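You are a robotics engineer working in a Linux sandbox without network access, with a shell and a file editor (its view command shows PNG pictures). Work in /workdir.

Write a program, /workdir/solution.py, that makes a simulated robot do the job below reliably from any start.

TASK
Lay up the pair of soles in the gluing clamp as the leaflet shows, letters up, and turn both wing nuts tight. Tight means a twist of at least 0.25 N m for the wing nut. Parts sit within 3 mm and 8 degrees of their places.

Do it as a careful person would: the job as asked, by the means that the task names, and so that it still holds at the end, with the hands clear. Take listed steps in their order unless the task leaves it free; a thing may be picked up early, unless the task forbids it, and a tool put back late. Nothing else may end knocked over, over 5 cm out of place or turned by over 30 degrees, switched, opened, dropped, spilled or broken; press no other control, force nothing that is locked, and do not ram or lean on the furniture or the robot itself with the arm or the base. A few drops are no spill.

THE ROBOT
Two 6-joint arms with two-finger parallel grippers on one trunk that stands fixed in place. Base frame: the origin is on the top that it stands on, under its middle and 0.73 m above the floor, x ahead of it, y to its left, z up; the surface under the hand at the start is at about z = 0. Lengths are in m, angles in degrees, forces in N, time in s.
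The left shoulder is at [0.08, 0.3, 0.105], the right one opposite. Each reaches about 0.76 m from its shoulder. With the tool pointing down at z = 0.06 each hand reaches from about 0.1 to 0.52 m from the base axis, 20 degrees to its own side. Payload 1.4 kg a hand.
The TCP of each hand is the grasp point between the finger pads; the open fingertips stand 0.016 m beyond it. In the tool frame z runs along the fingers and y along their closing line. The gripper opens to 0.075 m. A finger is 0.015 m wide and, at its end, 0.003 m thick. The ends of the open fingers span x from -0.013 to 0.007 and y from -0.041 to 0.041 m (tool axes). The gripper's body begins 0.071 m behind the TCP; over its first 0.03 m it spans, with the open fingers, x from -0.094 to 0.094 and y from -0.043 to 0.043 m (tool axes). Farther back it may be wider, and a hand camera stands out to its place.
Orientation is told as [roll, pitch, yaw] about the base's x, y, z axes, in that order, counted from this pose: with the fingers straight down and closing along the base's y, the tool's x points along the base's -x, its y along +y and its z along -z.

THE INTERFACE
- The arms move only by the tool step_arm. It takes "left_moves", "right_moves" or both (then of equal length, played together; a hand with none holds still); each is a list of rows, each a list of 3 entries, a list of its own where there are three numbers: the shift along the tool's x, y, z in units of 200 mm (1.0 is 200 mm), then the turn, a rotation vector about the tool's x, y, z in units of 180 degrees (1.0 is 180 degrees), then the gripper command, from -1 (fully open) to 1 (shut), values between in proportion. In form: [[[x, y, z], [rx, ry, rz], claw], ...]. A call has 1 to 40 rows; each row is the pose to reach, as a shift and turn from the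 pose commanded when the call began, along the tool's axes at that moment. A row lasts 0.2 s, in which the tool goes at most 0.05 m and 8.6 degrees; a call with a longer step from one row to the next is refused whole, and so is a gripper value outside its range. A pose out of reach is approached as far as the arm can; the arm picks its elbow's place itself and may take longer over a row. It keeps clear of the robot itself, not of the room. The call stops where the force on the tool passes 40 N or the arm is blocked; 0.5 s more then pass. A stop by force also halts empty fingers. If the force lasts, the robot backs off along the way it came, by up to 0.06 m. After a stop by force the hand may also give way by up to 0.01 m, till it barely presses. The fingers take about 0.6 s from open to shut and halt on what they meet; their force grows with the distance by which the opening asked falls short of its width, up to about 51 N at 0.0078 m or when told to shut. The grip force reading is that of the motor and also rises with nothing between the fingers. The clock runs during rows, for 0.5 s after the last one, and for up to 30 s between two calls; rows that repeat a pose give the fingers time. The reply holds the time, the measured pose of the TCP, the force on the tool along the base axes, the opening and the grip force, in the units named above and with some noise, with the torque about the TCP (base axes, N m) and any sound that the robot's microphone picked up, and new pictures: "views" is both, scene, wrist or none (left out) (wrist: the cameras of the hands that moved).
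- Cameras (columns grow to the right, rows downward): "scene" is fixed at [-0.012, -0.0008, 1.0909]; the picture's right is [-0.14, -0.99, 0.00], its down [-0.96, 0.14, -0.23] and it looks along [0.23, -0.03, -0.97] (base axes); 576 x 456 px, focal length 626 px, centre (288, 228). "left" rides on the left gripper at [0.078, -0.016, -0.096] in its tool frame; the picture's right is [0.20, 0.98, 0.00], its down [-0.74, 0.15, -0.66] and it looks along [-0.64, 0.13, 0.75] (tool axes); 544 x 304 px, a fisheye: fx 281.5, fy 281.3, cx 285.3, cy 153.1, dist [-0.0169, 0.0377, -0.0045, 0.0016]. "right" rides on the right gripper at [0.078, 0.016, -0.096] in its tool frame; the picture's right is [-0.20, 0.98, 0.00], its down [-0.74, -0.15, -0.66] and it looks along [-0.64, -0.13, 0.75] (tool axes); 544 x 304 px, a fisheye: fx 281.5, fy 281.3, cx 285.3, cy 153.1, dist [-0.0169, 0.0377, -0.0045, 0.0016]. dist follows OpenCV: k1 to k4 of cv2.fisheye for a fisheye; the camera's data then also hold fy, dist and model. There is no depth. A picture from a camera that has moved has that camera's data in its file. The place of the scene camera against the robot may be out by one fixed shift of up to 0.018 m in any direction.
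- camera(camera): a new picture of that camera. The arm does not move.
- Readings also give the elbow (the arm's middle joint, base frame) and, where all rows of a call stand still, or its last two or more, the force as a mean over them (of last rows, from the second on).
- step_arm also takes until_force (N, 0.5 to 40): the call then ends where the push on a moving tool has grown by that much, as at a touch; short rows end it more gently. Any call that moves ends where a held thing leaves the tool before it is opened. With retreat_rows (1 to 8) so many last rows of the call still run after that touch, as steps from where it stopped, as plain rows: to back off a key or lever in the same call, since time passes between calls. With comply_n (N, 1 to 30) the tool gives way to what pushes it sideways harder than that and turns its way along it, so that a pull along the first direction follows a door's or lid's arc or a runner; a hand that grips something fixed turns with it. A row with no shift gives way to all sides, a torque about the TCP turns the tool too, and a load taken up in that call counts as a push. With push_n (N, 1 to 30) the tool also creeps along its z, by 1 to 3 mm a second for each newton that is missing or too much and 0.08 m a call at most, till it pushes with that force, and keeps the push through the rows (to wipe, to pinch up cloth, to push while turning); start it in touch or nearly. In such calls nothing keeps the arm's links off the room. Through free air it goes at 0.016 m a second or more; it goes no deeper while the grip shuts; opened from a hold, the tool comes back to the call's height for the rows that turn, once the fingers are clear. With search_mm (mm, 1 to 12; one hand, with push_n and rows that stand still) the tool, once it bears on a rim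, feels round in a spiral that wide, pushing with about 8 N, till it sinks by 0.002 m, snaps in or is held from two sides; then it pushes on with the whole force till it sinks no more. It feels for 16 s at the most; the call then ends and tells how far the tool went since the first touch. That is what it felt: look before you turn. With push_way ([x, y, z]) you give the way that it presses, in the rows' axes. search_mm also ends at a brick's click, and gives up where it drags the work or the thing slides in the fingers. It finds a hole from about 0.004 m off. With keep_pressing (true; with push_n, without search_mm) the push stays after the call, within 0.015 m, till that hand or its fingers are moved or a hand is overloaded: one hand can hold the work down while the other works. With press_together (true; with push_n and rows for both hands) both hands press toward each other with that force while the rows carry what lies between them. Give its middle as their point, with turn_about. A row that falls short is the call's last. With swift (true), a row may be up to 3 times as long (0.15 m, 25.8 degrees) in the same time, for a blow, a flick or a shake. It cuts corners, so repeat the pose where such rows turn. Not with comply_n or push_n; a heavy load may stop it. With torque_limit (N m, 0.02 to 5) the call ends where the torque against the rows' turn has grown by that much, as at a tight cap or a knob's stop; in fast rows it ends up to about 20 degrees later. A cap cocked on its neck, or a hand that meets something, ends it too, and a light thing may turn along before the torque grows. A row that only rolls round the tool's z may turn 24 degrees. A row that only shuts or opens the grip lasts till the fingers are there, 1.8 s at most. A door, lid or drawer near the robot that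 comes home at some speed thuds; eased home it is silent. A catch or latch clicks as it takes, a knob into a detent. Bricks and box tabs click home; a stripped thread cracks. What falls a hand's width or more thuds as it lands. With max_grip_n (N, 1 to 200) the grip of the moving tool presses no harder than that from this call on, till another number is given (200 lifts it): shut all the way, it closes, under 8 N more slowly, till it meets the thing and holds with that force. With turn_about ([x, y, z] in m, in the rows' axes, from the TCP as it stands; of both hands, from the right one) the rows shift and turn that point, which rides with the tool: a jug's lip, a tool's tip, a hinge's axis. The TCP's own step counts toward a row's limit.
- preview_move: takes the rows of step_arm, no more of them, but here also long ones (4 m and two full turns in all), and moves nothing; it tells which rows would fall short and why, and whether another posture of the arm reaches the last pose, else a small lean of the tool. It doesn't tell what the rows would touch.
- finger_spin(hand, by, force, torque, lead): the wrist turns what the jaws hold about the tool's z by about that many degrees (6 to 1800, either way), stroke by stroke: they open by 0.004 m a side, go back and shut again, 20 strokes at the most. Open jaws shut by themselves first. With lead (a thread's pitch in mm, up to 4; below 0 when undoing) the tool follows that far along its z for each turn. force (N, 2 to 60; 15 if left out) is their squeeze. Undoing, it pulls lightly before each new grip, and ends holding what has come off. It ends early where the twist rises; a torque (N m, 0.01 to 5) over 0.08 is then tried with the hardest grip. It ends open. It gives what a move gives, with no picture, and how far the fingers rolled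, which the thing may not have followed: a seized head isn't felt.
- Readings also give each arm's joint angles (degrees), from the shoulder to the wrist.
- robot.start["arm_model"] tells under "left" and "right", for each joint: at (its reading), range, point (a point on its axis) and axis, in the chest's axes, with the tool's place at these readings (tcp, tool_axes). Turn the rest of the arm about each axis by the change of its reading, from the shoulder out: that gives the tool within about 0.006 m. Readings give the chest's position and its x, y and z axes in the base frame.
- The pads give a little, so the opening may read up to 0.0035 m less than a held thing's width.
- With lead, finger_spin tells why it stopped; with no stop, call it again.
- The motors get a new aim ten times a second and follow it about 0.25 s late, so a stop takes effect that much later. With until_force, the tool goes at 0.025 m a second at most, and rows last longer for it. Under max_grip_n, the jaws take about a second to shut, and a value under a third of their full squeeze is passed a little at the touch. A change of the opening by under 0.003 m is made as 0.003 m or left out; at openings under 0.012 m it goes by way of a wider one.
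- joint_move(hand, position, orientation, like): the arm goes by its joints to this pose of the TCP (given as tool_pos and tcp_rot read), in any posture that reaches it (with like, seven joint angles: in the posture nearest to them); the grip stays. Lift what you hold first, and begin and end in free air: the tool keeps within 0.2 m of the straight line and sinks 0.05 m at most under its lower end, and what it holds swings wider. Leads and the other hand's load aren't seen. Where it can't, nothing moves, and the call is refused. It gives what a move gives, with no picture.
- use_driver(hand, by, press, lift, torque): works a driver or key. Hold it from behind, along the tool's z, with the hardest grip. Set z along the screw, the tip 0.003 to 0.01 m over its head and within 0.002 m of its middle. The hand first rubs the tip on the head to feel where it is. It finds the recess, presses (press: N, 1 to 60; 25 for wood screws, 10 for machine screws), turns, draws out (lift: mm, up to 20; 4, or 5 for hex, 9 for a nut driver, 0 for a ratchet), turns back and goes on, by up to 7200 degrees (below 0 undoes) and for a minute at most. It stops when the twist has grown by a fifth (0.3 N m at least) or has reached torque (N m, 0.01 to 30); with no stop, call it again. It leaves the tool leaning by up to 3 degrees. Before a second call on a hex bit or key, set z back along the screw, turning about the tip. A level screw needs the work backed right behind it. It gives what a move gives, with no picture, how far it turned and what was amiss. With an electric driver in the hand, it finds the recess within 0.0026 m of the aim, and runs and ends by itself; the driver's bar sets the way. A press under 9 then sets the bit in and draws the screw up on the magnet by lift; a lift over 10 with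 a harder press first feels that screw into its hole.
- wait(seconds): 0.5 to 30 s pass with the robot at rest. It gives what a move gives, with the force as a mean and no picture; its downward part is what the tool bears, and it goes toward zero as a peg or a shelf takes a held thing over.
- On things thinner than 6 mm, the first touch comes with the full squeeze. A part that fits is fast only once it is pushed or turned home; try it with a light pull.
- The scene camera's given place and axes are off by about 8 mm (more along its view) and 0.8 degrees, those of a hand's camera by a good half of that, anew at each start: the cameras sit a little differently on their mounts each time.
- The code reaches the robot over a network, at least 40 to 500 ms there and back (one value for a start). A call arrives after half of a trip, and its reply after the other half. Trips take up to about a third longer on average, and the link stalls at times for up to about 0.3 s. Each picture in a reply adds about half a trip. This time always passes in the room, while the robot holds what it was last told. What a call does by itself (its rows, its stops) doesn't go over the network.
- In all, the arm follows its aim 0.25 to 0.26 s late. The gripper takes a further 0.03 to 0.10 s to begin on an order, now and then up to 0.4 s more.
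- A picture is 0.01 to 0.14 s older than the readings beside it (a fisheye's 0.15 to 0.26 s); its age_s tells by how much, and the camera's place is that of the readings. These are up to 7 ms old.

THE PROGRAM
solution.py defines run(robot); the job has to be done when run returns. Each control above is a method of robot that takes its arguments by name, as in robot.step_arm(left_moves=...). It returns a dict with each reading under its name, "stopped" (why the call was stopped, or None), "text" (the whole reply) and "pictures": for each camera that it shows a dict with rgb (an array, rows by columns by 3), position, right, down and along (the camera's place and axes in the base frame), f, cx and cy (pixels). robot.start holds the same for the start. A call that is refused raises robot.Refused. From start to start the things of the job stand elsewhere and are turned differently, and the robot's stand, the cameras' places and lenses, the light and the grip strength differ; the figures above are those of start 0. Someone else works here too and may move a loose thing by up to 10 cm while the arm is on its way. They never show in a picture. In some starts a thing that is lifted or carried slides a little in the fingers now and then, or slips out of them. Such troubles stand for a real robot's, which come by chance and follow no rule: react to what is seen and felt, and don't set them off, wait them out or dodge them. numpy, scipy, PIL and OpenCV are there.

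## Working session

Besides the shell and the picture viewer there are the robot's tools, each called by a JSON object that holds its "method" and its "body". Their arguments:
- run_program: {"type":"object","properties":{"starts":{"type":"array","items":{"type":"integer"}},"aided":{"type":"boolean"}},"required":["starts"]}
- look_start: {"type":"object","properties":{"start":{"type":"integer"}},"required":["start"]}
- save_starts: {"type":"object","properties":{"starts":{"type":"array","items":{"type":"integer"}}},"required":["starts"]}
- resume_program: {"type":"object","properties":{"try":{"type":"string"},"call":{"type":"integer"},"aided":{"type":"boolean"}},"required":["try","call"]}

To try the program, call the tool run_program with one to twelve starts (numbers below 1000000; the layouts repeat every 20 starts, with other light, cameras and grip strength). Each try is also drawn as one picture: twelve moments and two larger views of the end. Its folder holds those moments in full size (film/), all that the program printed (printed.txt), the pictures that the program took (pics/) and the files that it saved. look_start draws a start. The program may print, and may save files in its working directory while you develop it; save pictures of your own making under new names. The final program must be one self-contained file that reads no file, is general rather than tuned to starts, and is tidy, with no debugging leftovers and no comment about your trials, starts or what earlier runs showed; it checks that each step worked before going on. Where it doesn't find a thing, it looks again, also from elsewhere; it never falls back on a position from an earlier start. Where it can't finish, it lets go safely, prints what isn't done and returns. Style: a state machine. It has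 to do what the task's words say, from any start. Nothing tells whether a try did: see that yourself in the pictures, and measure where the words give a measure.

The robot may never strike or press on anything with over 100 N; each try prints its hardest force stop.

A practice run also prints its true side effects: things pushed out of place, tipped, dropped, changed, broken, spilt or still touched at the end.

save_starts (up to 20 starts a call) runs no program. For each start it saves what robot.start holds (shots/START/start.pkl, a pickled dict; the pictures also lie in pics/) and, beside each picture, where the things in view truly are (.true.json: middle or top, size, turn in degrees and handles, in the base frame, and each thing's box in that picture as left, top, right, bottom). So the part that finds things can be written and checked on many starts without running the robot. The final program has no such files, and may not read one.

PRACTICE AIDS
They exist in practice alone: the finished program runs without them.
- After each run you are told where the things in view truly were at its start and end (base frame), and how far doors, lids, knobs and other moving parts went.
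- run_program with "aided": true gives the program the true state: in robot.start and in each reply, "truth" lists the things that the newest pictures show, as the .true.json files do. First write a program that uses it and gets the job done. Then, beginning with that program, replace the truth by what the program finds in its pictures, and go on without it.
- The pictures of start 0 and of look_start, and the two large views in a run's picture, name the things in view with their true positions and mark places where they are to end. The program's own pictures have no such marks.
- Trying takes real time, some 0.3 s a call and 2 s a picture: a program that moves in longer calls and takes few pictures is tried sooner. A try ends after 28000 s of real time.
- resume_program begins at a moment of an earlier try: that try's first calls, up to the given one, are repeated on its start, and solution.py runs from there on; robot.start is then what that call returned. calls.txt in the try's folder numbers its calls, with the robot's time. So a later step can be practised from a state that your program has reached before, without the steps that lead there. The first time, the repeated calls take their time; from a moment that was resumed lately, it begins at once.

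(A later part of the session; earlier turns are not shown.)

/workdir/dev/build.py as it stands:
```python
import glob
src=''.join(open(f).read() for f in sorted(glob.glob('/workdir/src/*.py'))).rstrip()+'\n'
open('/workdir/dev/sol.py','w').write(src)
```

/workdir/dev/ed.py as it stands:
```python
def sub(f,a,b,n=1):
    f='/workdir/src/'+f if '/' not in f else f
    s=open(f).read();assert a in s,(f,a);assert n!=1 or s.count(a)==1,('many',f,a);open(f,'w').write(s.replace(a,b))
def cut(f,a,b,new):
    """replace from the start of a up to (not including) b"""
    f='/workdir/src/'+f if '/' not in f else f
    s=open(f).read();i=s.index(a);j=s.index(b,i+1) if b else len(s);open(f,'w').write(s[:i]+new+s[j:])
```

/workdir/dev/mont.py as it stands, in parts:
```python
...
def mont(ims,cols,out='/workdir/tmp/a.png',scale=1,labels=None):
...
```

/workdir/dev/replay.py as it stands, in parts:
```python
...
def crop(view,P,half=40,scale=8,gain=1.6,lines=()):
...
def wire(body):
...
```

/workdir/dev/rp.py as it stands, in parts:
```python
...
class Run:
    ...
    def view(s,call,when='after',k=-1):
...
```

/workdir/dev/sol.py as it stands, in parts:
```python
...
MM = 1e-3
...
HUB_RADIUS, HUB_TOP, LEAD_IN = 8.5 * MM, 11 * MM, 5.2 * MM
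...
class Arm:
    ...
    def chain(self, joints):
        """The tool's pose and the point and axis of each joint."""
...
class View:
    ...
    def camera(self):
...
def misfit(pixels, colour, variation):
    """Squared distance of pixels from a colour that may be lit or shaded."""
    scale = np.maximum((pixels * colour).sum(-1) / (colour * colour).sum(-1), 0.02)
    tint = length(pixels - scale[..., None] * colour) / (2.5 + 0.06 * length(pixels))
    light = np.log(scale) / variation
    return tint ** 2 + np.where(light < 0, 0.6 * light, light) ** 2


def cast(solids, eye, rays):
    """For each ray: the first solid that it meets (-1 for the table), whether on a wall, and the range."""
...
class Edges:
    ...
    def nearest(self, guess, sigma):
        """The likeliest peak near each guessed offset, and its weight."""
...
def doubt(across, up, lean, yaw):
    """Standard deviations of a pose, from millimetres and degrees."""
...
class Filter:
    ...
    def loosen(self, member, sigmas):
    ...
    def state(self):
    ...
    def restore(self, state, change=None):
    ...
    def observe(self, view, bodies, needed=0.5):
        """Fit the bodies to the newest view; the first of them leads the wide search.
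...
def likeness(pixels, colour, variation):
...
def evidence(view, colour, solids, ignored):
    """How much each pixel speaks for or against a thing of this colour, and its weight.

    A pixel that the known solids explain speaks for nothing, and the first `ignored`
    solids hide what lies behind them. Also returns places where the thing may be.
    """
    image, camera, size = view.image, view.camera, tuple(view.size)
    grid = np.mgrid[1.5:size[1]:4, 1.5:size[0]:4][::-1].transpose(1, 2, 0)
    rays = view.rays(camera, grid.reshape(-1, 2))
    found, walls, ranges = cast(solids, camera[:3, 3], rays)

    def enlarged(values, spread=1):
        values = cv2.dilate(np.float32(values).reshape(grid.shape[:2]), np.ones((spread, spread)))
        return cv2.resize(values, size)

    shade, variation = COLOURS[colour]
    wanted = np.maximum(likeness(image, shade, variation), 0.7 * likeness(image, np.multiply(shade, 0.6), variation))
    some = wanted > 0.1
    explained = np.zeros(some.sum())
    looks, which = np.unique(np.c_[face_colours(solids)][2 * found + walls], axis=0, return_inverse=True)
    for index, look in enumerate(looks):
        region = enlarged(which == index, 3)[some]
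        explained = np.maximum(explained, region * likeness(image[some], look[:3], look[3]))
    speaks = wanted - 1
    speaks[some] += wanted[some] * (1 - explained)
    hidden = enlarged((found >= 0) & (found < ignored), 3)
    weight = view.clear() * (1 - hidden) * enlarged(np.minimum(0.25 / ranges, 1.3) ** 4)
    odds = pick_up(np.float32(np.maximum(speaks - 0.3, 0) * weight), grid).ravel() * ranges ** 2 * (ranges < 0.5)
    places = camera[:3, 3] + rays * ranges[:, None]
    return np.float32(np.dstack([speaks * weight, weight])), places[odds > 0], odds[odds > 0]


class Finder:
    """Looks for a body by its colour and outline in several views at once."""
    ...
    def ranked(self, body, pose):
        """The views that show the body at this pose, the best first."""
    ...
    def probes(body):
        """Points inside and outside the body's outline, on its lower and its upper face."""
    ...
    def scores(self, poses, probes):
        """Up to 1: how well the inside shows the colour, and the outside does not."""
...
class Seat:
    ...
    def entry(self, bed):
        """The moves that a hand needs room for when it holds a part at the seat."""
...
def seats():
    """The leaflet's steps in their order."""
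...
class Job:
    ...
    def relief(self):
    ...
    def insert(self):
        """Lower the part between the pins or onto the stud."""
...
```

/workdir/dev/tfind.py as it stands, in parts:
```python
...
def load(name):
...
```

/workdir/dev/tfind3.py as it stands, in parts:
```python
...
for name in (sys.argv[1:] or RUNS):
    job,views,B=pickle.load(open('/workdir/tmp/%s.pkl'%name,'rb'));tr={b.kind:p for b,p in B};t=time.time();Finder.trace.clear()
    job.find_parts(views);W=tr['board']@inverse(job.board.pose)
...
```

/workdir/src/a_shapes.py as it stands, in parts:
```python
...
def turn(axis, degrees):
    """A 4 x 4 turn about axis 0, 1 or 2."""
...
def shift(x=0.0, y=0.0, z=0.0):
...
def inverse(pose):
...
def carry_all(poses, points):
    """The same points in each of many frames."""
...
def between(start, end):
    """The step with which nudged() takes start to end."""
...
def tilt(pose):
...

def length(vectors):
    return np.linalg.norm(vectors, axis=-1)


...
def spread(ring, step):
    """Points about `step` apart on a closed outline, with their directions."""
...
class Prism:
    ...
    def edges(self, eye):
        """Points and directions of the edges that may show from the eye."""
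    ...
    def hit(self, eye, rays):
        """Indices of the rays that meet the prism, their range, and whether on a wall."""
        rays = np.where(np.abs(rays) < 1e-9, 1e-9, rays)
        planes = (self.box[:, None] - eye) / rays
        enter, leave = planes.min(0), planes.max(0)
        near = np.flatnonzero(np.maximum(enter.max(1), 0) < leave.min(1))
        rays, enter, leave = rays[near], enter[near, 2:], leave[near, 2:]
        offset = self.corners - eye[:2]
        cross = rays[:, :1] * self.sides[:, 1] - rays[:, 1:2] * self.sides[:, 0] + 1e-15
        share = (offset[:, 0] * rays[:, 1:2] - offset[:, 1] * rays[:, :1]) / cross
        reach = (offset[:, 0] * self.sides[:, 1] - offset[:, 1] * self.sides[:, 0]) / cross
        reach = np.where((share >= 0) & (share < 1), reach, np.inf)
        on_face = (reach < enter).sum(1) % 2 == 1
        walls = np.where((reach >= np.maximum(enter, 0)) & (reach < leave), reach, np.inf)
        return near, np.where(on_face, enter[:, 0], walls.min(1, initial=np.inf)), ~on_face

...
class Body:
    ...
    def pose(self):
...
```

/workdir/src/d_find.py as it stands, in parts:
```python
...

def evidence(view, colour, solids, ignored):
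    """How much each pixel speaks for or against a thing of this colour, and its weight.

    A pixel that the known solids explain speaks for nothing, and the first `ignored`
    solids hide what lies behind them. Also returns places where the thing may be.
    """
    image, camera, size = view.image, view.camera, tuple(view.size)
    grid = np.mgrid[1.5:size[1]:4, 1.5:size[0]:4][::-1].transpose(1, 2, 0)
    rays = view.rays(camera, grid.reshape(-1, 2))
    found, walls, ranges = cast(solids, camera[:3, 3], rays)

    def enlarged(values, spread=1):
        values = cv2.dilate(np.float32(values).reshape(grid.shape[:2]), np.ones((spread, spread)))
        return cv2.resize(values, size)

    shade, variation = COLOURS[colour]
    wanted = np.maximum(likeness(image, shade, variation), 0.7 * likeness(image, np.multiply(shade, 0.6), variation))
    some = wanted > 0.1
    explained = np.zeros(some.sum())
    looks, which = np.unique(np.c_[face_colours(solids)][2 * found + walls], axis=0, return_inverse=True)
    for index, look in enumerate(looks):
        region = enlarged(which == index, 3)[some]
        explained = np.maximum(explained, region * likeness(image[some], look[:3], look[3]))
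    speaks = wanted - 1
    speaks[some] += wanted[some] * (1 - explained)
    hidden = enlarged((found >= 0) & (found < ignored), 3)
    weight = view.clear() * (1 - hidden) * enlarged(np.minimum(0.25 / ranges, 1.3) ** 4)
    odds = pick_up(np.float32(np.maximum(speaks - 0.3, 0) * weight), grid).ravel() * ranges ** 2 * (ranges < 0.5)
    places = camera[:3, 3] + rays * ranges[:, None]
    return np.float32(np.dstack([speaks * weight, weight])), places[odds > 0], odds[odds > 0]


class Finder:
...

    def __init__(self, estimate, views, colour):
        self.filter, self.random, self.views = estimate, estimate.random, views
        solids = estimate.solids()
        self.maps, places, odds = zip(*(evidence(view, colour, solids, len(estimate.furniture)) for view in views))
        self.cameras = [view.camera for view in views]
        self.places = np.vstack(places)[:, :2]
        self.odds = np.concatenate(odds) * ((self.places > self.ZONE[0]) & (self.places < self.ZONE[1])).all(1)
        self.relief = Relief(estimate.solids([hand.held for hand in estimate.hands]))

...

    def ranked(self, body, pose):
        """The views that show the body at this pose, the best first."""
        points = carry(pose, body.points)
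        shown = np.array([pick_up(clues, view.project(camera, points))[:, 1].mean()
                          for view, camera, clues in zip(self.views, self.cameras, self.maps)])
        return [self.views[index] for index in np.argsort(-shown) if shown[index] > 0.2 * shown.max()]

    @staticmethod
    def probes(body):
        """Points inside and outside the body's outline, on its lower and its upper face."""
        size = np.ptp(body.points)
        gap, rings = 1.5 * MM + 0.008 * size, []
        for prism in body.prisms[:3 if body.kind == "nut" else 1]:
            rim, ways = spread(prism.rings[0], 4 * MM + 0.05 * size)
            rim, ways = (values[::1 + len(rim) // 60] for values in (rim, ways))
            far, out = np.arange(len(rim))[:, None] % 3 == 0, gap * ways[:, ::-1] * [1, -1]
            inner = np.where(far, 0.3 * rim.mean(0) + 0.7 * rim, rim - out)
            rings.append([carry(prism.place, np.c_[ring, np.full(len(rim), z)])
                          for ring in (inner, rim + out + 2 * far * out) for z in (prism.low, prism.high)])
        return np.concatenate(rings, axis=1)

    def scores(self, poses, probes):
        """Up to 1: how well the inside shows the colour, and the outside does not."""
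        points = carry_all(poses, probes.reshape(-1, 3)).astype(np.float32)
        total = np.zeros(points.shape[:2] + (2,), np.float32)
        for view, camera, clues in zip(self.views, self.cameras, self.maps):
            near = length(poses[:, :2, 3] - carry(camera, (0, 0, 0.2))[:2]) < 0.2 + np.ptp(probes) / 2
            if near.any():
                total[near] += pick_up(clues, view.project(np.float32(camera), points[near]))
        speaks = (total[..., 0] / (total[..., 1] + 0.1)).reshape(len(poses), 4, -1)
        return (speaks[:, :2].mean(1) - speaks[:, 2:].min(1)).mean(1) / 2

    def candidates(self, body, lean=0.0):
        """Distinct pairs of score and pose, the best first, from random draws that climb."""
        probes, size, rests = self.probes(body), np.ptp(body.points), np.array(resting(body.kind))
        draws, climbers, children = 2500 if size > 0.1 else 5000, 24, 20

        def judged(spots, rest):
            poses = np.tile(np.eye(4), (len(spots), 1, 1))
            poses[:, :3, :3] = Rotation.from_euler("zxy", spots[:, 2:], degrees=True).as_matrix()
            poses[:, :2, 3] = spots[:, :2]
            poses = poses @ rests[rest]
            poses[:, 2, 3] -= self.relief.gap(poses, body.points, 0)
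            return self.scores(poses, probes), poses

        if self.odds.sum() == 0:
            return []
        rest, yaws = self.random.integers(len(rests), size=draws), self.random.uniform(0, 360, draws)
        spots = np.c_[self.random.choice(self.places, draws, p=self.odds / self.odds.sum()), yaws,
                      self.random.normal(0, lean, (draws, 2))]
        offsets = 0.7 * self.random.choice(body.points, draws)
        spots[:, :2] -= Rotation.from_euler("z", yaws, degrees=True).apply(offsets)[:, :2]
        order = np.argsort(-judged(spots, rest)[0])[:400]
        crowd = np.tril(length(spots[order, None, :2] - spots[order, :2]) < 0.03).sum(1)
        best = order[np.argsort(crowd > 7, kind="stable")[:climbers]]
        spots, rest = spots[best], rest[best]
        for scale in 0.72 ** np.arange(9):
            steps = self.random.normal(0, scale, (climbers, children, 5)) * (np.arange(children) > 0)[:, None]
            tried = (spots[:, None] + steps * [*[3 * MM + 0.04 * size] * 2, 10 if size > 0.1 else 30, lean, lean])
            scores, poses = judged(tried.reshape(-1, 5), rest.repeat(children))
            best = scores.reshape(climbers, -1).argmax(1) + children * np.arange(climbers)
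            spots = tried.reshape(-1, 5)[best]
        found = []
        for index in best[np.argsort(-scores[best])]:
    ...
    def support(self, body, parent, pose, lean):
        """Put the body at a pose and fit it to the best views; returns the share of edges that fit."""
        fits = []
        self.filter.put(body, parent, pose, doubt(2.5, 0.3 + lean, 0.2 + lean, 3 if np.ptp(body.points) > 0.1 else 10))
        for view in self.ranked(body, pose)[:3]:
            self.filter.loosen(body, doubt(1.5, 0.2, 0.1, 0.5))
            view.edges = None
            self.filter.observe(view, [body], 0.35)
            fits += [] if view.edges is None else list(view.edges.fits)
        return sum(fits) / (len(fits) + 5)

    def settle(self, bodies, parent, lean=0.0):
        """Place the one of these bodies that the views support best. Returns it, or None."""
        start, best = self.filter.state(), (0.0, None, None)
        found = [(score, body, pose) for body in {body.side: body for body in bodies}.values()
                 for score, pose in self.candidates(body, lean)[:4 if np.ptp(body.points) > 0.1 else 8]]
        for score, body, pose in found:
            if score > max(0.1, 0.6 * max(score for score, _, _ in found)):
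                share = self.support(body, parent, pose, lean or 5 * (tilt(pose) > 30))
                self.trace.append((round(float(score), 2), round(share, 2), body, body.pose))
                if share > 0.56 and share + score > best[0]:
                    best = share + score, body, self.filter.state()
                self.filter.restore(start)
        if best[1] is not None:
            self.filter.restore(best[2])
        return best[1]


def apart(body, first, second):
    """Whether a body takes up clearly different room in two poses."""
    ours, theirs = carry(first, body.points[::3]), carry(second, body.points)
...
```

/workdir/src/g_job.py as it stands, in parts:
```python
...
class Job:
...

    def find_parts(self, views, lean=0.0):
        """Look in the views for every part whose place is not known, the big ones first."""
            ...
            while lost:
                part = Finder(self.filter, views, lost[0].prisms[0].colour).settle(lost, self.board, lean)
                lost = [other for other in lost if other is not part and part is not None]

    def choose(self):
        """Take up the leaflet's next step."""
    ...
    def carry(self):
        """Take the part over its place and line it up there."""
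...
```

```bash
cd /workdir; cat > tmp/e.py <<'EOF'
import sys; sys.path.insert(0,'/workdir/dev')
from ed import *
sub('a_shapes.py','''def length(vectors):
    return np.linalg.norm(vectors, axis=-1)
''','''def dot(first, second):
    return np.einsum("...i,...i->...", first, second)


def length(vectors):
    return np.sqrt(dot(vectors, vectors))
''')
sub('c_vision.py','np.maximum((pixels * colour).sum(-1) / (colour * colour).sum(-1), 0.02)','np.maximum(dot(pixels, colour) / dot(colour, colour), 0.02)')
sub('a_shapes.py','''        rays = np.where(np.abs(rays) < 1e-9, 1e-9, rays)
        planes = (self.box[:, None] - eye) / rays
        enter, leave = planes.min(0), planes.max(0)
        near = np.flatnonzero(np.maximum(enter.max(1), 0) < leave.min(1))
        rays, enter, leave = rays[near], enter[near, 2:], leave[near, 2:]
''','''        low, high = (self.box - eye)[..., None] / np.where(np.abs(rays) < 1e-9, 1e-9, rays).T.copy()
        enter, leave = np.minimum(low, high), np.maximum(low, high)
        near = np.flatnonzero(np.maximum(enter.max(0), 0) < leave.min(0))
        if not len(near):
            return near, np.zeros(0), np.zeros(0, bool)
        rays, enter, leave = rays[near], enter[2, near, None], leave[2, near, None]
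''')
sub('d_find.py','''    speaks = wanted - 1
    speaks[some] += wanted[some] * (1 - explained)
''','''    wanted[some] *= 1 - 0.8 * explained
    speaks = 2 * wanted - 1
''')
sub('d_find.py','''    A pixel that the known solids explain speaks for nothing, and the first `ignored`
    solids hide what lies behind them. Also returns places where the thing may be.''','''    A pixel that the known solids explain counts little, and the first `ignored` solids
    hide what lies behind them. Also returns places where the thing may be, with their odds.''')
sub('d_find.py','np.maximum(speaks - 0.3, 0)','np.maximum(speaks, 0)')
sub('d_find.py','0.7 * likeness(image','0.75 * likeness(image')
EOF
python3 tmp/e.py; python3 dev/build.py; cd dev; export OMP_NUM_THREADS=1 OPENBLAS_NUM_THREADS=1; (python3 -m cProfile -o ../tmp/prof tfind3.py 021_start21 > ../tmp/o1 & python3 tfind3.py 021_start38 > ../tmp/o2; wait); grep -h -E "^021|  nut|pad" ../tmp/o1 ../tmp/o2; python3 -c "
import pstats;pstats.Stats('../tmp/prof').sort_stats('tottime').print_stats(8)" | grep -E "sol.py|remap|method" | cut -c1-130
```

```text
021_start21 31s out:0,-0,-0/0 out:-0,-1,-0/-0 mid:0,0,-0/-0 mid:-3,1,0/0 foo:0,1,1/-0 foo:-0,-3,-0/-0 pad:-2,0,-0/-0 pad:1,-1,-0/-0 bar:-1,-4,-0/0 bar:1,-1,0/-0 was:0,-1,0/0 was:2,2,-0/0 nut:LOST nut:0,-4,-0/0
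     left pad 0.49 0.79 -2,1,-0/-0
     left pad 0.46 0.77 WRONG2,-13,0/-8
     left pad 0.45 0.76 WRONG2,-14,0/-9
     left pad 0.45 0.42 8,4,-0/161
     right pad 0.5 0.94 1,-1,-0/-0
     right pad 0.47 0.5 WRONG-3,4,-0/166
     right pad 0.46 0.94 1,-1,0/-0
     right pad 0.45 0.22 WRONG4,-19,0/168
     left pad 0.49 0.79 -2,0,-0/-0
     left pad 0.46 0.78 -2,0,-0/-0
     left pad 0.45 0.28 8,-20,0/-5
     left pad 0.45 0.42 8,4,-0/161
     nut 0.36 0.79 0,-4,-0/0
     nut 0.33 0.39 -199,-354,19/92
     nut 0.32 0.38 -221,-361,1/-89
     nut 0.31 0.32 -196,-362,16/104
     nut 0.28 0.39 -220,-370,1/-90
     nut 0.28 0.37 -212,-370,-9/67REST
     nut 0.28 0.08 -222,509,-1/89REST
     nut 0.28 0.23 -214,-337,0/-131
     nut 0.31 0.35 -199,-354,19/93
     nut 0.29 0.39 -216,-390,-9/-80
     nut 0.29 0.37 -197,-374,11/73
     nut 0.29 0.38 -221,-355,1/-88
     nut 0.28 0.44 -219,-381,-1/-87
     nut 0.28 0.2 -216,-352,14/-44
     nut 0.28 0.3 -208,-338,-9/-127REST
     nut 0.27 0.34 -202,-368,-8/-88REST
021_start38 30s out:0,-0,-1/-0 out:-0,-0,-0/-0 mid:0,1,0/-0 mid:-2,-1,-0/0 foo:0,-2,0/0 foo:-0,-0,0/-0 pad:3,-2,-1/-0 pad:1,-2,0/0 bar:-0,1,0/0 bar:0,1,-0/-0 was:1,4,-0/-0 was:1,1,-1/-0 nut:2,5,-2/0 nut:2,2,-1/1
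     left pad 0.77 0.89 3,-2,-1/-0
     left pad 0.57 0.51 WRONG-10,-5,0/-8
     left pad 0.53 0.23 WRONG-10,16,0/5
     left pad 0.53 0.49 WRONG-9,-5,0/-7
     right pad 0.65 0.34 WRONG-0,8,-0/169
     right pad 0.6 0.35 WRONG-0,8,-0/169
     right pad 0.59 0.87 1,-2,0/0
     right pad 0.57 0.3 WRONG-8,1,-0/5
     right pad 0.59 0.87 1,-2,0/0
     right pad 0.57 0.28 -6,18,0/-4
     right pad 0.49 0.3 -9,-7,0/161
     right pad 0.49 0.28 -3,-4,0/167
     nut 0.57 0.87 2,2,-1/1
     nut 0.38 0.2 -13,-12,-8/-14REST
     nut 0.37 0.26 -7,2,0/-119
     nut 0.37 0.25 -15,21,0/-179
     nut 0.37 0.24 -14,17,0/-160
     nut 0.36 0.29 -232,-228,0/43
     nut 0.35 0.22 -5,7,0/121
     nut 0.35 0.29 -7,9,-1/132
     nut 0.32 0.71 2,5,-2/0
     nut 0.31 0.29 -253,-267,-2/-172
     nut 0.3 0.37 -226,-267,5/-5
     nut 0.3 0.19 -200,-244,6/147REST
     nut 0.29 0.18 -200,-244,6/-46REST
     nut 0.28 0.2 17,12,-8/17REST
     nut 0.27 0.13 -181,581,-10/22
     nut 0.27 0.05 -191,581,-10/14
    37006    4.954    0.000    4.954    0.000 {built-in method numpy._core._multiarray_umath.c_einsum}
      224    3.826    0.017   16.912    0.076 /workdir/dev/sol.py:801(evidence)
     4440    3.428    0.001    7.793    0.002 /workdir/dev/sol.py:520(misfit)
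    33381    2.574    0.000    3.535    0.000 /workdir/dev/sol.py:211(hit)
     9669    2.498    0.000    3.531    0.000 /workdir/dev/sol.py:482(project)
      352    1.484    0.004    1.484    0.004 {method 'argsort' of 'numpy.ndarray' objects}
     6057    0.885    0.000    0.885    0.000 {remap}
   150330    0.881    0.000    0.881    0.000 {method 'reduce' of 'numpy.ufunc' objects}
```

```bash
cd /workdir/dev; export OMP_NUM_THREADS=1; cat > /workdir/tmp/t.py <<'EOF'
import sys; sys.path.insert(0,'/workdir/dev')
from tfind import *
ims=[]
for name in ('021_start21','021_start38'):
    job,views,B=pickle.load(open('/workdir/tmp/%s.pkl'%name,'rb'));tr={b.kind:p for b,p in B};W=job.board.pose@inverse(tr['board'])
    s=int(name[-2:])%20
    b,p=[(b,p) for b,p in B if b.kind=='nut'][0 if s!=1 else 1]
    f=Finder(job.filter,views,'zinc');b.local=W@p
    for roll in (-14,0,14):
        P=np.array([shift(x,y,0)@b.local@turn(2,roll) for x in np.arange(-6,7)*MM for y in np.arange(-6,7)*MM]);sc=f.scores(P,f.probes(b));print(roll,sc.max(),sc.argmax(),f.relief.gap(P[[sc.argmax()]],b.points,0))
    for v in f.ranked(b,b.local)[:4]:
        m=f.maps[views.index(v)]
        ims.append(crop(v,b.local[:3,3],half=42,scale=4,lines=wire(b)));raw=v.raw
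        v.raw=np.float32(np.clip(128+120*m[...,:1]/(m[...,1:]+.01),0,255)).repeat(3,2)*v.hand.gain
        ims.append(crop(v,b.local[:3,3],half=42,scale=4,gain=1));v.raw=raw
mont(ims,4)
EOF
python3 /workdir/tmp/t.py
```

```text
-14 0.20064752 26 [-0.007]
0 0.23518111 53 [-0.001]
14 0.25714755 119 [-0.]
-14 0.22239384 128 [-0.007]
0 0.2572507 76 [-0.001]
14 0.3114475 128 [-0.]
```

View /workdir/tmp/a.png

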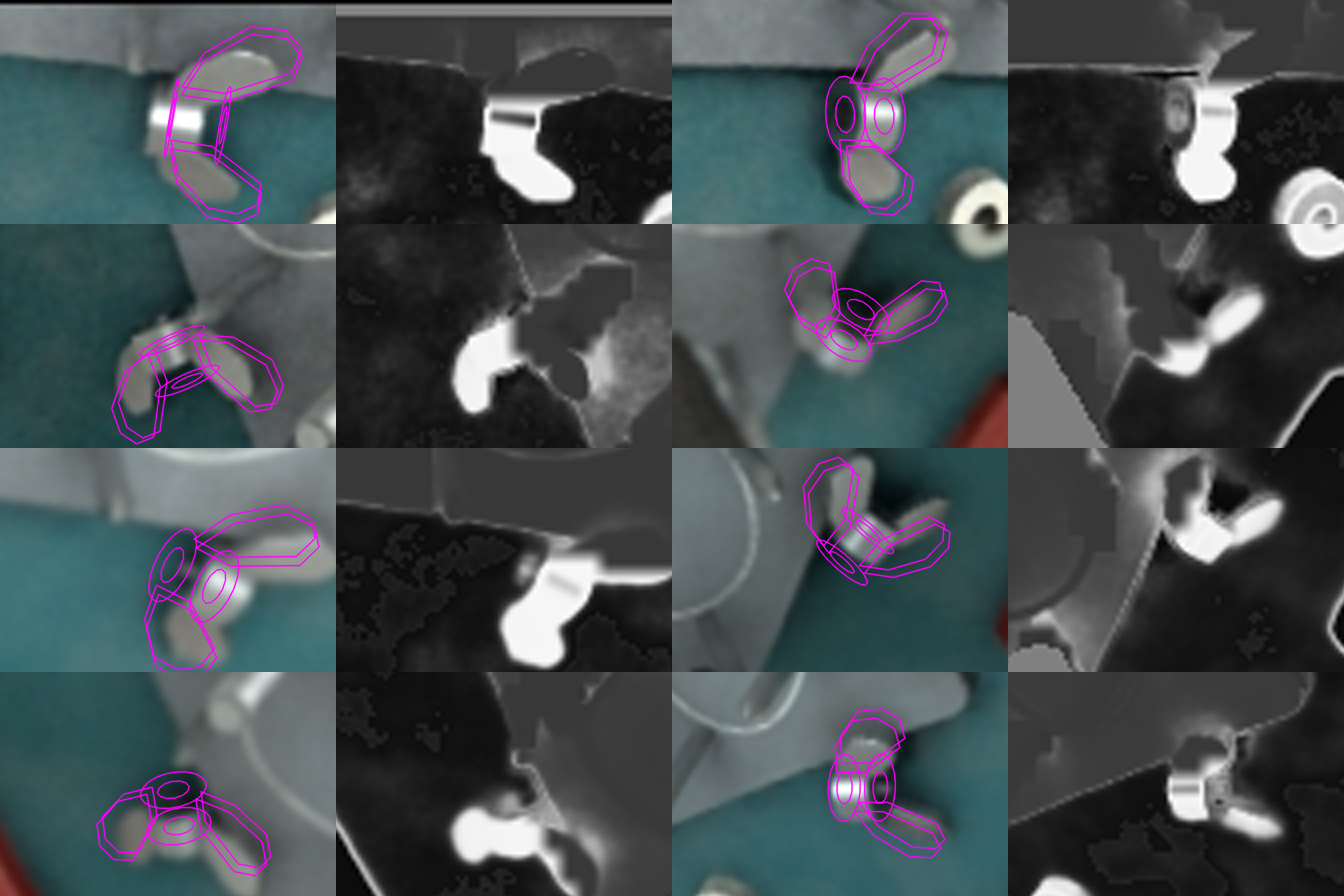

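```bash
cd /workdir; cat > tmp/e.py <<'EOF'
import sys; sys.path.insert(0,'/workdir/dev')
from ed import *
cut('d_find.py','    @staticmethod\n    def probes','    def scores','''    @staticmethod
    def probes(body):
        """Points inside and outside the body's outline, on its lower and its upper face."""
        size = np.ptp(body.points)
        gap, rings = 1.5 * MM + 0.008 * size, []
        for prism in body.prisms[1:] if body.kind == "nut" else body.prisms[:1]:
            rim, ways = spread(prism.rings[0], 3 * MM + 0.05 * size * (size > 0.1))
            kept = slice(0, None, 1 + len(rim) // 60)
            rim, out = rim[kept], gap * ways[kept, ::-1] * [1, -1]
            far = np.arange(len(rim))[:, None] % 3 == 0
            inner, outer = np.where(far, 0.3 * rim.mean(0) + 0.7 * rim, rim - out), rim + out + 2 * far * out
            if body.kind == "nut":
                on_hub = (outer[:, :1] < HUB_RADIUS + gap) & (outer[:, 1:] < HUB_TOP + gap)
                inner, outer = np.where(on_hub, inner * [0.3, 1], inner), np.where(on_hub, inner * [0.3, 0] - [0, 2 * gap], outer)
            rings.append([carry(prism.place, np.c_[ring, np.full(len(rim), z)])
                          for ring in (inner, outer) for z in (prism.low, prism.high)])
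        return np.concatenate(rings, axis=1)

''')
sub('d_find.py','''def evidence(view, colour, solids, ignored):''','''def evidence(view, colour, solids, screens):''')
sub('d_find.py','''counts little, and the first `ignored` solids
    hide what lies behind them. Also returns places where the thing may be, with their odds.''','''counts little, and one on a screen not at all.
    Also returns places where the thing may be, with their odds.''')
sub('d_find.py','''    found, walls, ranges = cast(solids, camera''','''    solids = screens + solids
    found, walls, ranges = cast(solids, camera''')
sub('d_find.py','found < ignored','found < len(screens)')
sub('d_find.py','''    def __init__(self, estimate, views, colour):
        self.filter, self.random, self.views = estimate, estimate.random, views
        solids = estimate.solids()
        self.maps, places, odds = zip(*(evidence(view, colour, solids, len(estimate.furniture)) for view in views))
''','''    def __init__(self, estimate, views, colour, screens=()):
        self.filter, self.random, self.views = estimate, estimate.random, views
        solids = estimate.solids(screens)[len(estimate.furniture):]
        screens = estimate.furniture + [solid for body in screens for solid in body.solids()]
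        self.maps, places, odds = zip(*(evidence(view, colour, solids, screens) for view in views))
''')
sub('d_find.py','crowd > 7','crowd > 5')
sub('g_job.py','''                part = Finder(self.filter, views, lost[0].prisms[0].colour).settle(lost, self.board, lean)
''','''                screens = [part for part in self.parts if part.local is not None and not lean]
                part = Finder(self.filter, views, lost[0].prisms[0].colour, screens).settle(lost, self.board, lean)
''')
EOF
python3 tmp/e.py; python3 dev/build.py; cd dev; export OMP_NUM_THREADS=1 OPENBLAS_NUM_THREADS=1; (python3 tfind3.py 021_start21 > ../tmp/o1 & python3 tfind3.py 021_start38 > ../tmp/o2; wait); grep -h -E "^021|  nut" ../tmp/o1 ../tmp/o2;  (python3 tfind3.py 021_start20 021_start29 > ../tmp/o1 & python3 tfind3.py 021_start35 021_start39 > ../tmp/o2; wait); cat ../tmp/o1 ../tmp/o2
```

```text
021_start21 36s out:0,-0,-0/0 out:-0,-1,-0/-0 mid:0,0,-0/-0 mid:-3,1,0/0 foo:0,1,1/-0 foo:-0,-3,-0/-0 pad:-2,0,-0/-0 pad:1,-1,-0/-0 bar:-1,-4,-0/0 bar:1,-1,0/-0 was:0,-1,0/-0 was:2,2,-0/-0 nut:LOST nut:0,-4,-0/0
     nut 0.37 0.79 0,-4,-0/0
     nut 0.36 0.42 19,3,-5/46
     nut 0.36 0.39 -193,-382,-3/94
     nut 0.34 0.25 -198,-377,0/67
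     nut 0.34 0.35 -198,-351,1/101
     nut 0.33 0.11 -71,513,-1/59REST
     nut 0.32 0.12 -71,512,-1/66REST
     nut 0.31 0.12 -234,513,-1/77REST
     nut 0.41 0.39 -222,-360,7/-92
     nut 0.38 0.36 -198,-389,-2/77
     nut 0.38 0.44 -224,-349,1/-72
     nut 0.36 0.45 -197,-379,-2/102
     nut 0.35 0.47 -195,-379,-5/99
     nut 0.33 0.1 -69,512,-1/61REST
     nut 0.31 0.14 -72,512,-1/69REST
     nut 0.31 0.11 -243,511,-1/-88REST
021_start38 34s out:0,-0,-1/-0 out:-0,-0,-0/-0 mid:0,1,0/-0 mid:-2,-1,-0/0 foo:0,-2,0/0 foo:-0,-0,1/-0 pad:3,-2,-1/-0 pad:1,-2,0/0 bar:-0,2,-0/0 bar:0,1,-0/-0 was:1,4,-0/-0 was:1,1,-1/0 nut:LOST nut:2,2,-1/1
     nut 0.67 0.88 2,2,-1/1
     nut 0.66 0.87 2,1,-1/0
     nut 0.42 0.76 1,5,-2/0
     nut 0.4 0.27 -21,-8,0/171
     nut 0.37 0.38 -250,-278,-2/-158
     nut 0.37 0.37 -225,-271,-1/18
     nut 0.32 0.11 -63,584,-9/3
     nut 0.31 0.06 -60,584,-9/-2
     nut 0.31 0.44 -255,-267,10/-161
     nut 0.3 0.12 -232,588,-10/0
     nut 0.3 0.27 -230,-240,0/21
     nut 0.3 0.07 -15,581,-9/27
021_start20 23s out:-0,0,-0/-0 out:2,-0,-0/-0 mid:0,-0,-1/0 mid:-1,-1,-0/0 foo:-0,1,0/-0 foo:-0,0,-1/-0 pad:2,1,-0/1 pad:4,0,-0/-0 bar:-2,-3,-1/-1 bar:-0,1,-0/-0 was:1,-1,-0/0 was:0,1,-0/0 nut:3,-3,-3/-1 nut:1,1,-1/0
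021_start29 20s out:0,-1,-1/-0 out:0,-0,-0/-0 mid:-2,-0,-0/0 mid:-2,1,-0/0 foo:0,-1,0/-0 foo:-1,0,0/-0 pad:0,1,-0/0 pad:3,1,0/0 bar:1,3,0/0 bar:1,1,-0/-0 was:0,0,-0/-0 was:2,2,-0/0 nut:LOST nut:LOST
021_start35 24s out:0,-0,-1/0 out:0,0,-0/-0 mid:-3,-2,-0/-0 mid:-6,0,-0/0 foo:-0,1,1/-0 foo:0,0,-0/-1 pad:1,1,-0/0 pad:3,-1,-0/1 bar:0,-0,-0/1 bar:1,-2,-1/-0 was:2,2,-1/0 was:0,-0,-0/-0 nut:5,-0,-5/0 nut:0,2,-0/0
021_start39 22s out:0,-1,-1/-0 out:0,-0,-0/-0 mid:-0,0,0/-0 mid:-3,0,0/0 foo:0,-1,0/-0 foo:-1,-0,0/-0 pad:1,-0,-0/0 pad:1,-1,-0/-0 bar:-0,3,-0/-0 bar:-0,1,-0/-0 was:1,3,-0/0 was:0,3,-0/0 nut:-0,1,1/-1 nut:1,3,-1/0
```

```bash
cd /workdir; cat > tmp/e.py <<'EOF'
import sys; sys.path.insert(0,'/workdir/dev')
from ed import *
cut('d_find.py','        for prism in body.prisms[1:] if','            rings.append','''        for prism in body.prisms[:3 if body.kind == "nut" else 1]:
            rim, ways = spread(prism.rings[0], 4 * MM + 0.05 * size * (size > 0.1))
            kept = slice(0, None, 1 + len(rim) // 60)
            rim, out = rim[kept], gap * ways[kept, ::-1] * [1, -1]
            far = np.arange(len(rim))[:, None] % 3 == 0
            inner, outer = np.where(far, 0.3 * rim.mean(0) + 0.7 * rim, rim - out), rim + out + 2 * far * out
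''')
sub('d_find.py','''        self.odds = np.concatenate(odds) * ((self.places > self.ZONE[0]) & (self.places < self.ZONE[1])).all(1)
''','''        self.odds = np.concatenate(odds) * ((self.places > self.ZONE[0]) & (self.places < self.ZONE[1])).all(1)
''')
cut('d_find.py','        draws, climbers, children =','        def judged','''        draws, climbers, children = (2500, 24, 20) if size > 0.1 else (6000, 72, 14)

''')
cut('d_find.py','        rest, yaws = self.random','        spots, rest = spots[best], rest[best]','''        cells = np.unique(np.round(self.places / (size / 2)) @ [1, 1000], return_inverse=True)[1]
        odds = self.odds / np.sqrt(np.bincount(cells, self.odds)[cells] + 1e-9)
        rest, yaws = self.random.integers(len(rests), size=draws), self.random.uniform(0, 360, draws)
        spots = np.c_[self.random.choice(self.places, draws, p=odds / odds.sum()), yaws,
                      self.random.normal(0, lean, (draws, 2))]
        offsets = 0.7 * carry_all(rests[rest], self.random.choice(body.points, (draws, 1)))[:, 0]
        spots[:, :2] -= Rotation.from_euler("z", yaws, degrees=True).apply(offsets)[:, :2]
        order = np.argsort(-judged(spots, rest)[0])[:1500]
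        crowd = np.tril(length(spots[order, None, :2] - spots[order, :2]) < 0.03).sum(1)
        best = order[np.argsort(crowd > 7, kind="stable")[:climbers]]
''')
cut('d_find.py','        for view in self.ranked(body, pose)[:3]:','        return sum(fits)','''        for view in self.ranked(body, pose)[:3]:
            self.filter.loosen(body, doubt(1.5, 0.2, 0.1, 0.5))
            view.edges = None
            self.filter.observe(view, [body], 0.35)
            fits += [] if view.edges is None else list(view.edges.fits)
            if len(fits) > 20 and np.mean(fits) < 0.35:
                break
''')
sub('d_find.py','[:4 if np.ptp(body.points) > 0.1 else 8]]','[:30 if body.kind == "nut" else 5]]')
sub('d_find.py','''            if score > max(0.1, 0.6 * max(score for score, _, _ in found)):
''','''            if score > max(0.1, best[0] - 0.9):
''')
sub('d_find.py','''        for score, body, pose in found:''','''        for score, body, pose in sorted(found, key=lambda entry: -entry[0]):''')
EOF
python3 tmp/e.py; python3 dev/build.py; cd dev; export OMP_NUM_THREADS=1 OPENBLAS_NUM_THREADS=1; (python3 tfind3.py 021_start21 > ../tmp/o1 & python3 tfind3.py 021_start29 > ../tmp/o2; wait); grep -h -E "^021|  nut 0.[0-9]* 0.[5-9]" ../tmp/o1 ../tmp/o2;  (python3 tfind3.py 021_start20 021_start38 > ../tmp/o1 & python3 tfind3.py 021_start35 021_start39 > ../tmp/o2; wait); cat ../tmp/o1 ../tmp/o2
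```

```text
021_start21 25s out:0,-0,-0/0 out:-0,-1,-0/-0 mid:0,0,-0/-0 mid:-3,1,0/0 foo:0,1,1/-0 foo:-0,-3,-0/-0 pad:-2,1,-0/-0 pad:1,-1,-0/-0 bar:-1,-4,-0/0 bar:1,-1,0/-0 was:0,-1,0/0 was:2,2,-0/-0 nut:LOST nut:0,-4,-0/1
     nut 0.32 0.78 0,-4,-0/1
     nut 0.3 0.52 -221,-380,3/-84
     nut 0.26 0.77 -1,-6,2/0
     nut 0.26 0.71 -0,-6,2/2
021_start29 24s out:0,-1,-1/-0 out:0,-0,-0/-0 mid:-2,-0,-0/0 mid:-2,1,-0/0 foo:0,-1,0/-0 foo:-1,0,0/-0 pad:0,1,-0/0 pad:3,1,0/0 bar:1,3,0/0 bar:1,1,-0/-0 was:0,0,-0/0 was:2,2,-0/0 nut:0,1,0/0 nut:0,-1,-0/-0
     nut 0.41 0.88 0,-1,-0/-0
     nut 0.33 0.93 0,1,0/0
021_start20 25s out:-0,0,-0/-0 out:2,-0,-0/-0 mid:-0,-0,-1/0 mid:-1,-1,-0/0 foo:-0,1,0/-0 foo:-0,0,-1/-0 pad:2,1,-0/1 pad:4,0,-0/-0 bar:-0,1,-0/-0 bar:-2,-3,-1/-1 was:1,-1,-0/-0 was:0,1,-0/0 nut:1,1,-1/0 nut:4,-4,-4/-0
021_start38 28s out:0,-0,-1/-0 out:-0,-0,-0/-0 mid:0,1,0/-0 mid:-2,-1,-0/0 foo:0,-2,0/0 foo:-0,-0,1/-0 pad:3,-2,-1/-0 pad:1,-2,0/0 bar:0,1,-0/-0 bar:-0,2,-0/0 was:1,4,-0/0 was:1,1,-1/-0 nut:2,5,-2/1 nut:2,2,-1/1
021_start35 27s out:0,-0,-1/0 out:0,0,-0/-0 mid:-3,-2,-0/-0 mid:-6,0,-0/0 foo:-0,1,1/-0 foo:0,0,-0/-1 pad:1,1,-0/0 pad:3,-1,-0/1 bar:0,-0,-0/1 bar:1,-2,-1/-0 was:0,-0,-0/0 was:2,2,-1/-0 nut:0,2,-0/0 nut:5,-0,-5/-0
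021_start39 27s out:0,-1,-1/-0 out:0,-0,-0/-0 mid:-0,0,0/-0 mid:-3,0,0/0 foo:0,-1,0/-0 foo:-1,-0,0/-0 pad:1,-0,-0/0 pad:1,-1,-0/-0 bar:-0,3,-0/-0 bar:-0,1,-0/-0 was:1,3,-0/-0 was:0,3,-0/-0 nut:0,-1,-1/-0 nut:1,3,-1/0
```

```bash
cd /workdir; cat > tmp/e.py <<'EOF'
import sys; sys.path.insert(0,'/workdir/dev')
from ed import *
cut('d_find.py','    def settle(','def apart','''    def settle(self, bodies, parent, lean, scout):
        """Of the scout's candidates for these bodies, place the one that the views support best."""
        start, best = self.filter.state(), (0.0, None, None)
        found = [(score, body, pose) for body in {body.side: body for body in bodies}.values()
                 for score, pose in scout.candidates(body, lean)[:24 if body.kind == "nut" else 5]]
        for score, body, pose in sorted(found, key=lambda entry: -entry[0]):
            if score > max(0.15, best[0] - 0.9):
                share = self.support(body, parent, pose, lean or 5 * (tilt(pose) > 30))
                self.trace.append((round(float(score), 2), round(share, 2), body, body.pose))
                if share > 0.6 and share + score > best[0]:
                    best = share + score, body, self.filter.state()
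                self.filter.restore(start)
        if best[1] is not None:
            self.filter.restore(best[2])
        return best[1]


''')
cut('g_job.py','    def find_parts(','    def choose','''    def find(self, views, bodies, lean=0.0):
        """Look for one of some like bodies in all views together, then in each alone. Returns it, or None."""
        colour = bodies[0].prisms[0].colour
        screens = [part for part in self.parts if part.local is not None and not lean]
        finder = Finder(self.filter, views, colour, screens)
        scouts = (Finder(self.filter, [view], colour, screens) for view in views if len(views) > 1)
        found = (finder.settle(bodies, self.board, lean, scout) for scout in itertools.chain([finder], scouts))
        return next(filter(None, found), None)

    def find_parts(self, views, lean=0.0):
        """Look in the views for every part whose place is not known, the big ones first."""
        for kind in dict.fromkeys(part.kind for part in self.parts):
            lost = [part for part in self.parts if part.kind == kind and part.local is None]
            while lost and self.find(views, lost, lean):
                lost = [part for part in lost if part.local is None]

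''')
EOF
python3 tmp/e.py; python3 dev/build.py; cd dev; export OMP_NUM_THREADS=1 OPENBLAS_NUM_THREADS=1; (python3 tfind3.py 021_start21 > ../tmp/o1 & python3 tfind3.py 021_start38 > ../tmp/o2; wait); grep -h -E "^021|  nut 0.[0-9]* 0.[5-9]" ../tmp/o1 ../tmp/o2
```

```text
021_start21 23s out:0,-0,-0/0 out:-0,-1,-0/-0 mid:0,0,-0/-0 mid:-3,1,0/0 foo:0,1,1/-0 foo:-0,-3,-0/-0 pad:-2,1,-0/-0 pad:1,-1,-0/-0 bar:-1,-4,-0/0 bar:1,-1,0/-0 was:0,-1,0/0 was:2,2,-0/-0 nut:-1,-6,2/0 nut:0,-4,-0/1
     nut 0.32 0.78 0,-4,-0/1
     nut 0.3 0.52 -221,-380,3/-84
     nut 0.26 0.77 -1,-6,2/0
     nut 0.26 0.71 -0,-6,2/2
     nut 0.26 0.77 -1,-6,2/0
     nut 0.26 0.73 -0,-6,2/2
     nut 0.25 0.74 -3,-7,4/-1
021_start38 24s out:0,-0,-1/-0 out:-0,-0,-0/-0 mid:0,1,0/-0 mid:-2,-1,-0/0 foo:0,-2,0/0 foo:-0,-0,1/-0 pad:3,-2,-1/-0 pad:1,-2,0/0 bar:0,1,-0/-0 bar:-0,2,-0/0 was:1,4,-0/0 was:1,1,-1/-0 nut:2,5,-2/1 nut:2,2,-1/1
     nut 0.6 0.88 2,2,-1/1
     nut 0.33 0.71 2,5,-2/1
     nut 0.29 0.74 1,5,-1/0
```

```bash
cd /workdir/dev; export OMP_NUM_THREADS=1; cat > /workdir/tmp/t.py <<'EOF'
import sys; sys.path.insert(0,'/workdir/dev')
from rp import *
r=Run('020');j=r.job;F=j.filter
for call in (311,348,361,363,406):
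    v=r.view(call,'after',0);bar=[p for p in j.parts if p.kind=='bar' and p.parent is j.bed and p.local[0,3]>0][0]
    seat=j.bed.pose@j.seats[8].pose;start=F.state();out=[]
    cocked=[shift(y=-y)@turn(0,9*np.sign(y))@shift(y=y) for y in (.01,-.01)]
    for ch in [np.eye(4),shift(z=.003)]+cocked:
        F.restore(start);F.put(bar,j.bed,seat@ch,doubt(.6,.15,.15,1));q=F.observe(v,[bar],0);e=v.edges
        o,w=e.nearest(np.zeros(len(e.points)),1)
        out.append('q%.2f n%d w%.2f %s'%(q,len(e.fits),w.mean(),np.round(between(seat@ch,bar.pose)[:3]*1000,1)))
    print(call,np.round(carry(inverse(seat),v.camera[:3,3])*1000),*out)
EOF
python3 /workdir/tmp/t.py
```

```text
311 [-77.  11. 162.] q0.70 n87 w0.33 [ 0.2 -0.8 -0. ] q0.66 n83 w0.31 [-0.  -0.4 -0. ] q0.59 n112 w0.29 [-1.  -0.6 -0. ] q0.62 n91 w0.28 [ 1.4 -0.9 -0. ]
348 [-82.  11. 162.] q0.70 n77 w0.36 [ 0.2 -0.4 -0. ] q0.65 n88 w0.34 [ 0.  -0.9 -0. ] q0.66 n112 w0.31 [-1.  -0.6 -0. ] q0.71 n86 w0.35 [ 1.7 -0.8 -0. ]
361 [-117.   96.  126.] q0.89 n137 w0.54 [ 0.1 -0.3 -0. ] q0.59 n173 w0.34 [-2.  -0.3 -0.1] q0.45 n161 w0.28 [-1.  -0.3 -0.1] q0.56 n156 w0.36 [ 1.5 -0.6  0. ]
363 [-114.   96.  126.] q0.86 n132 w0.56 [-0.  -0.3 -0. ] q0.57 n169 w0.33 [-2.1 -0.1 -0.1] q0.44 n163 w0.26 [-1.1 -0.3 -0.1] q0.57 n155 w0.36 [ 1.4 -0.5  0. ]
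406 [-115.   93.  120.] q0.88 n124 w0.54 [-0.5  0.4  0. ] q0.59 n162 w0.33 [-2.7 -0.2 -0.2] q0.37 n163 w0.22 [-1.6 -0.1 -0.1] q0.50 n147 w0.29 [ 0.9 -0.3  0. ]
```

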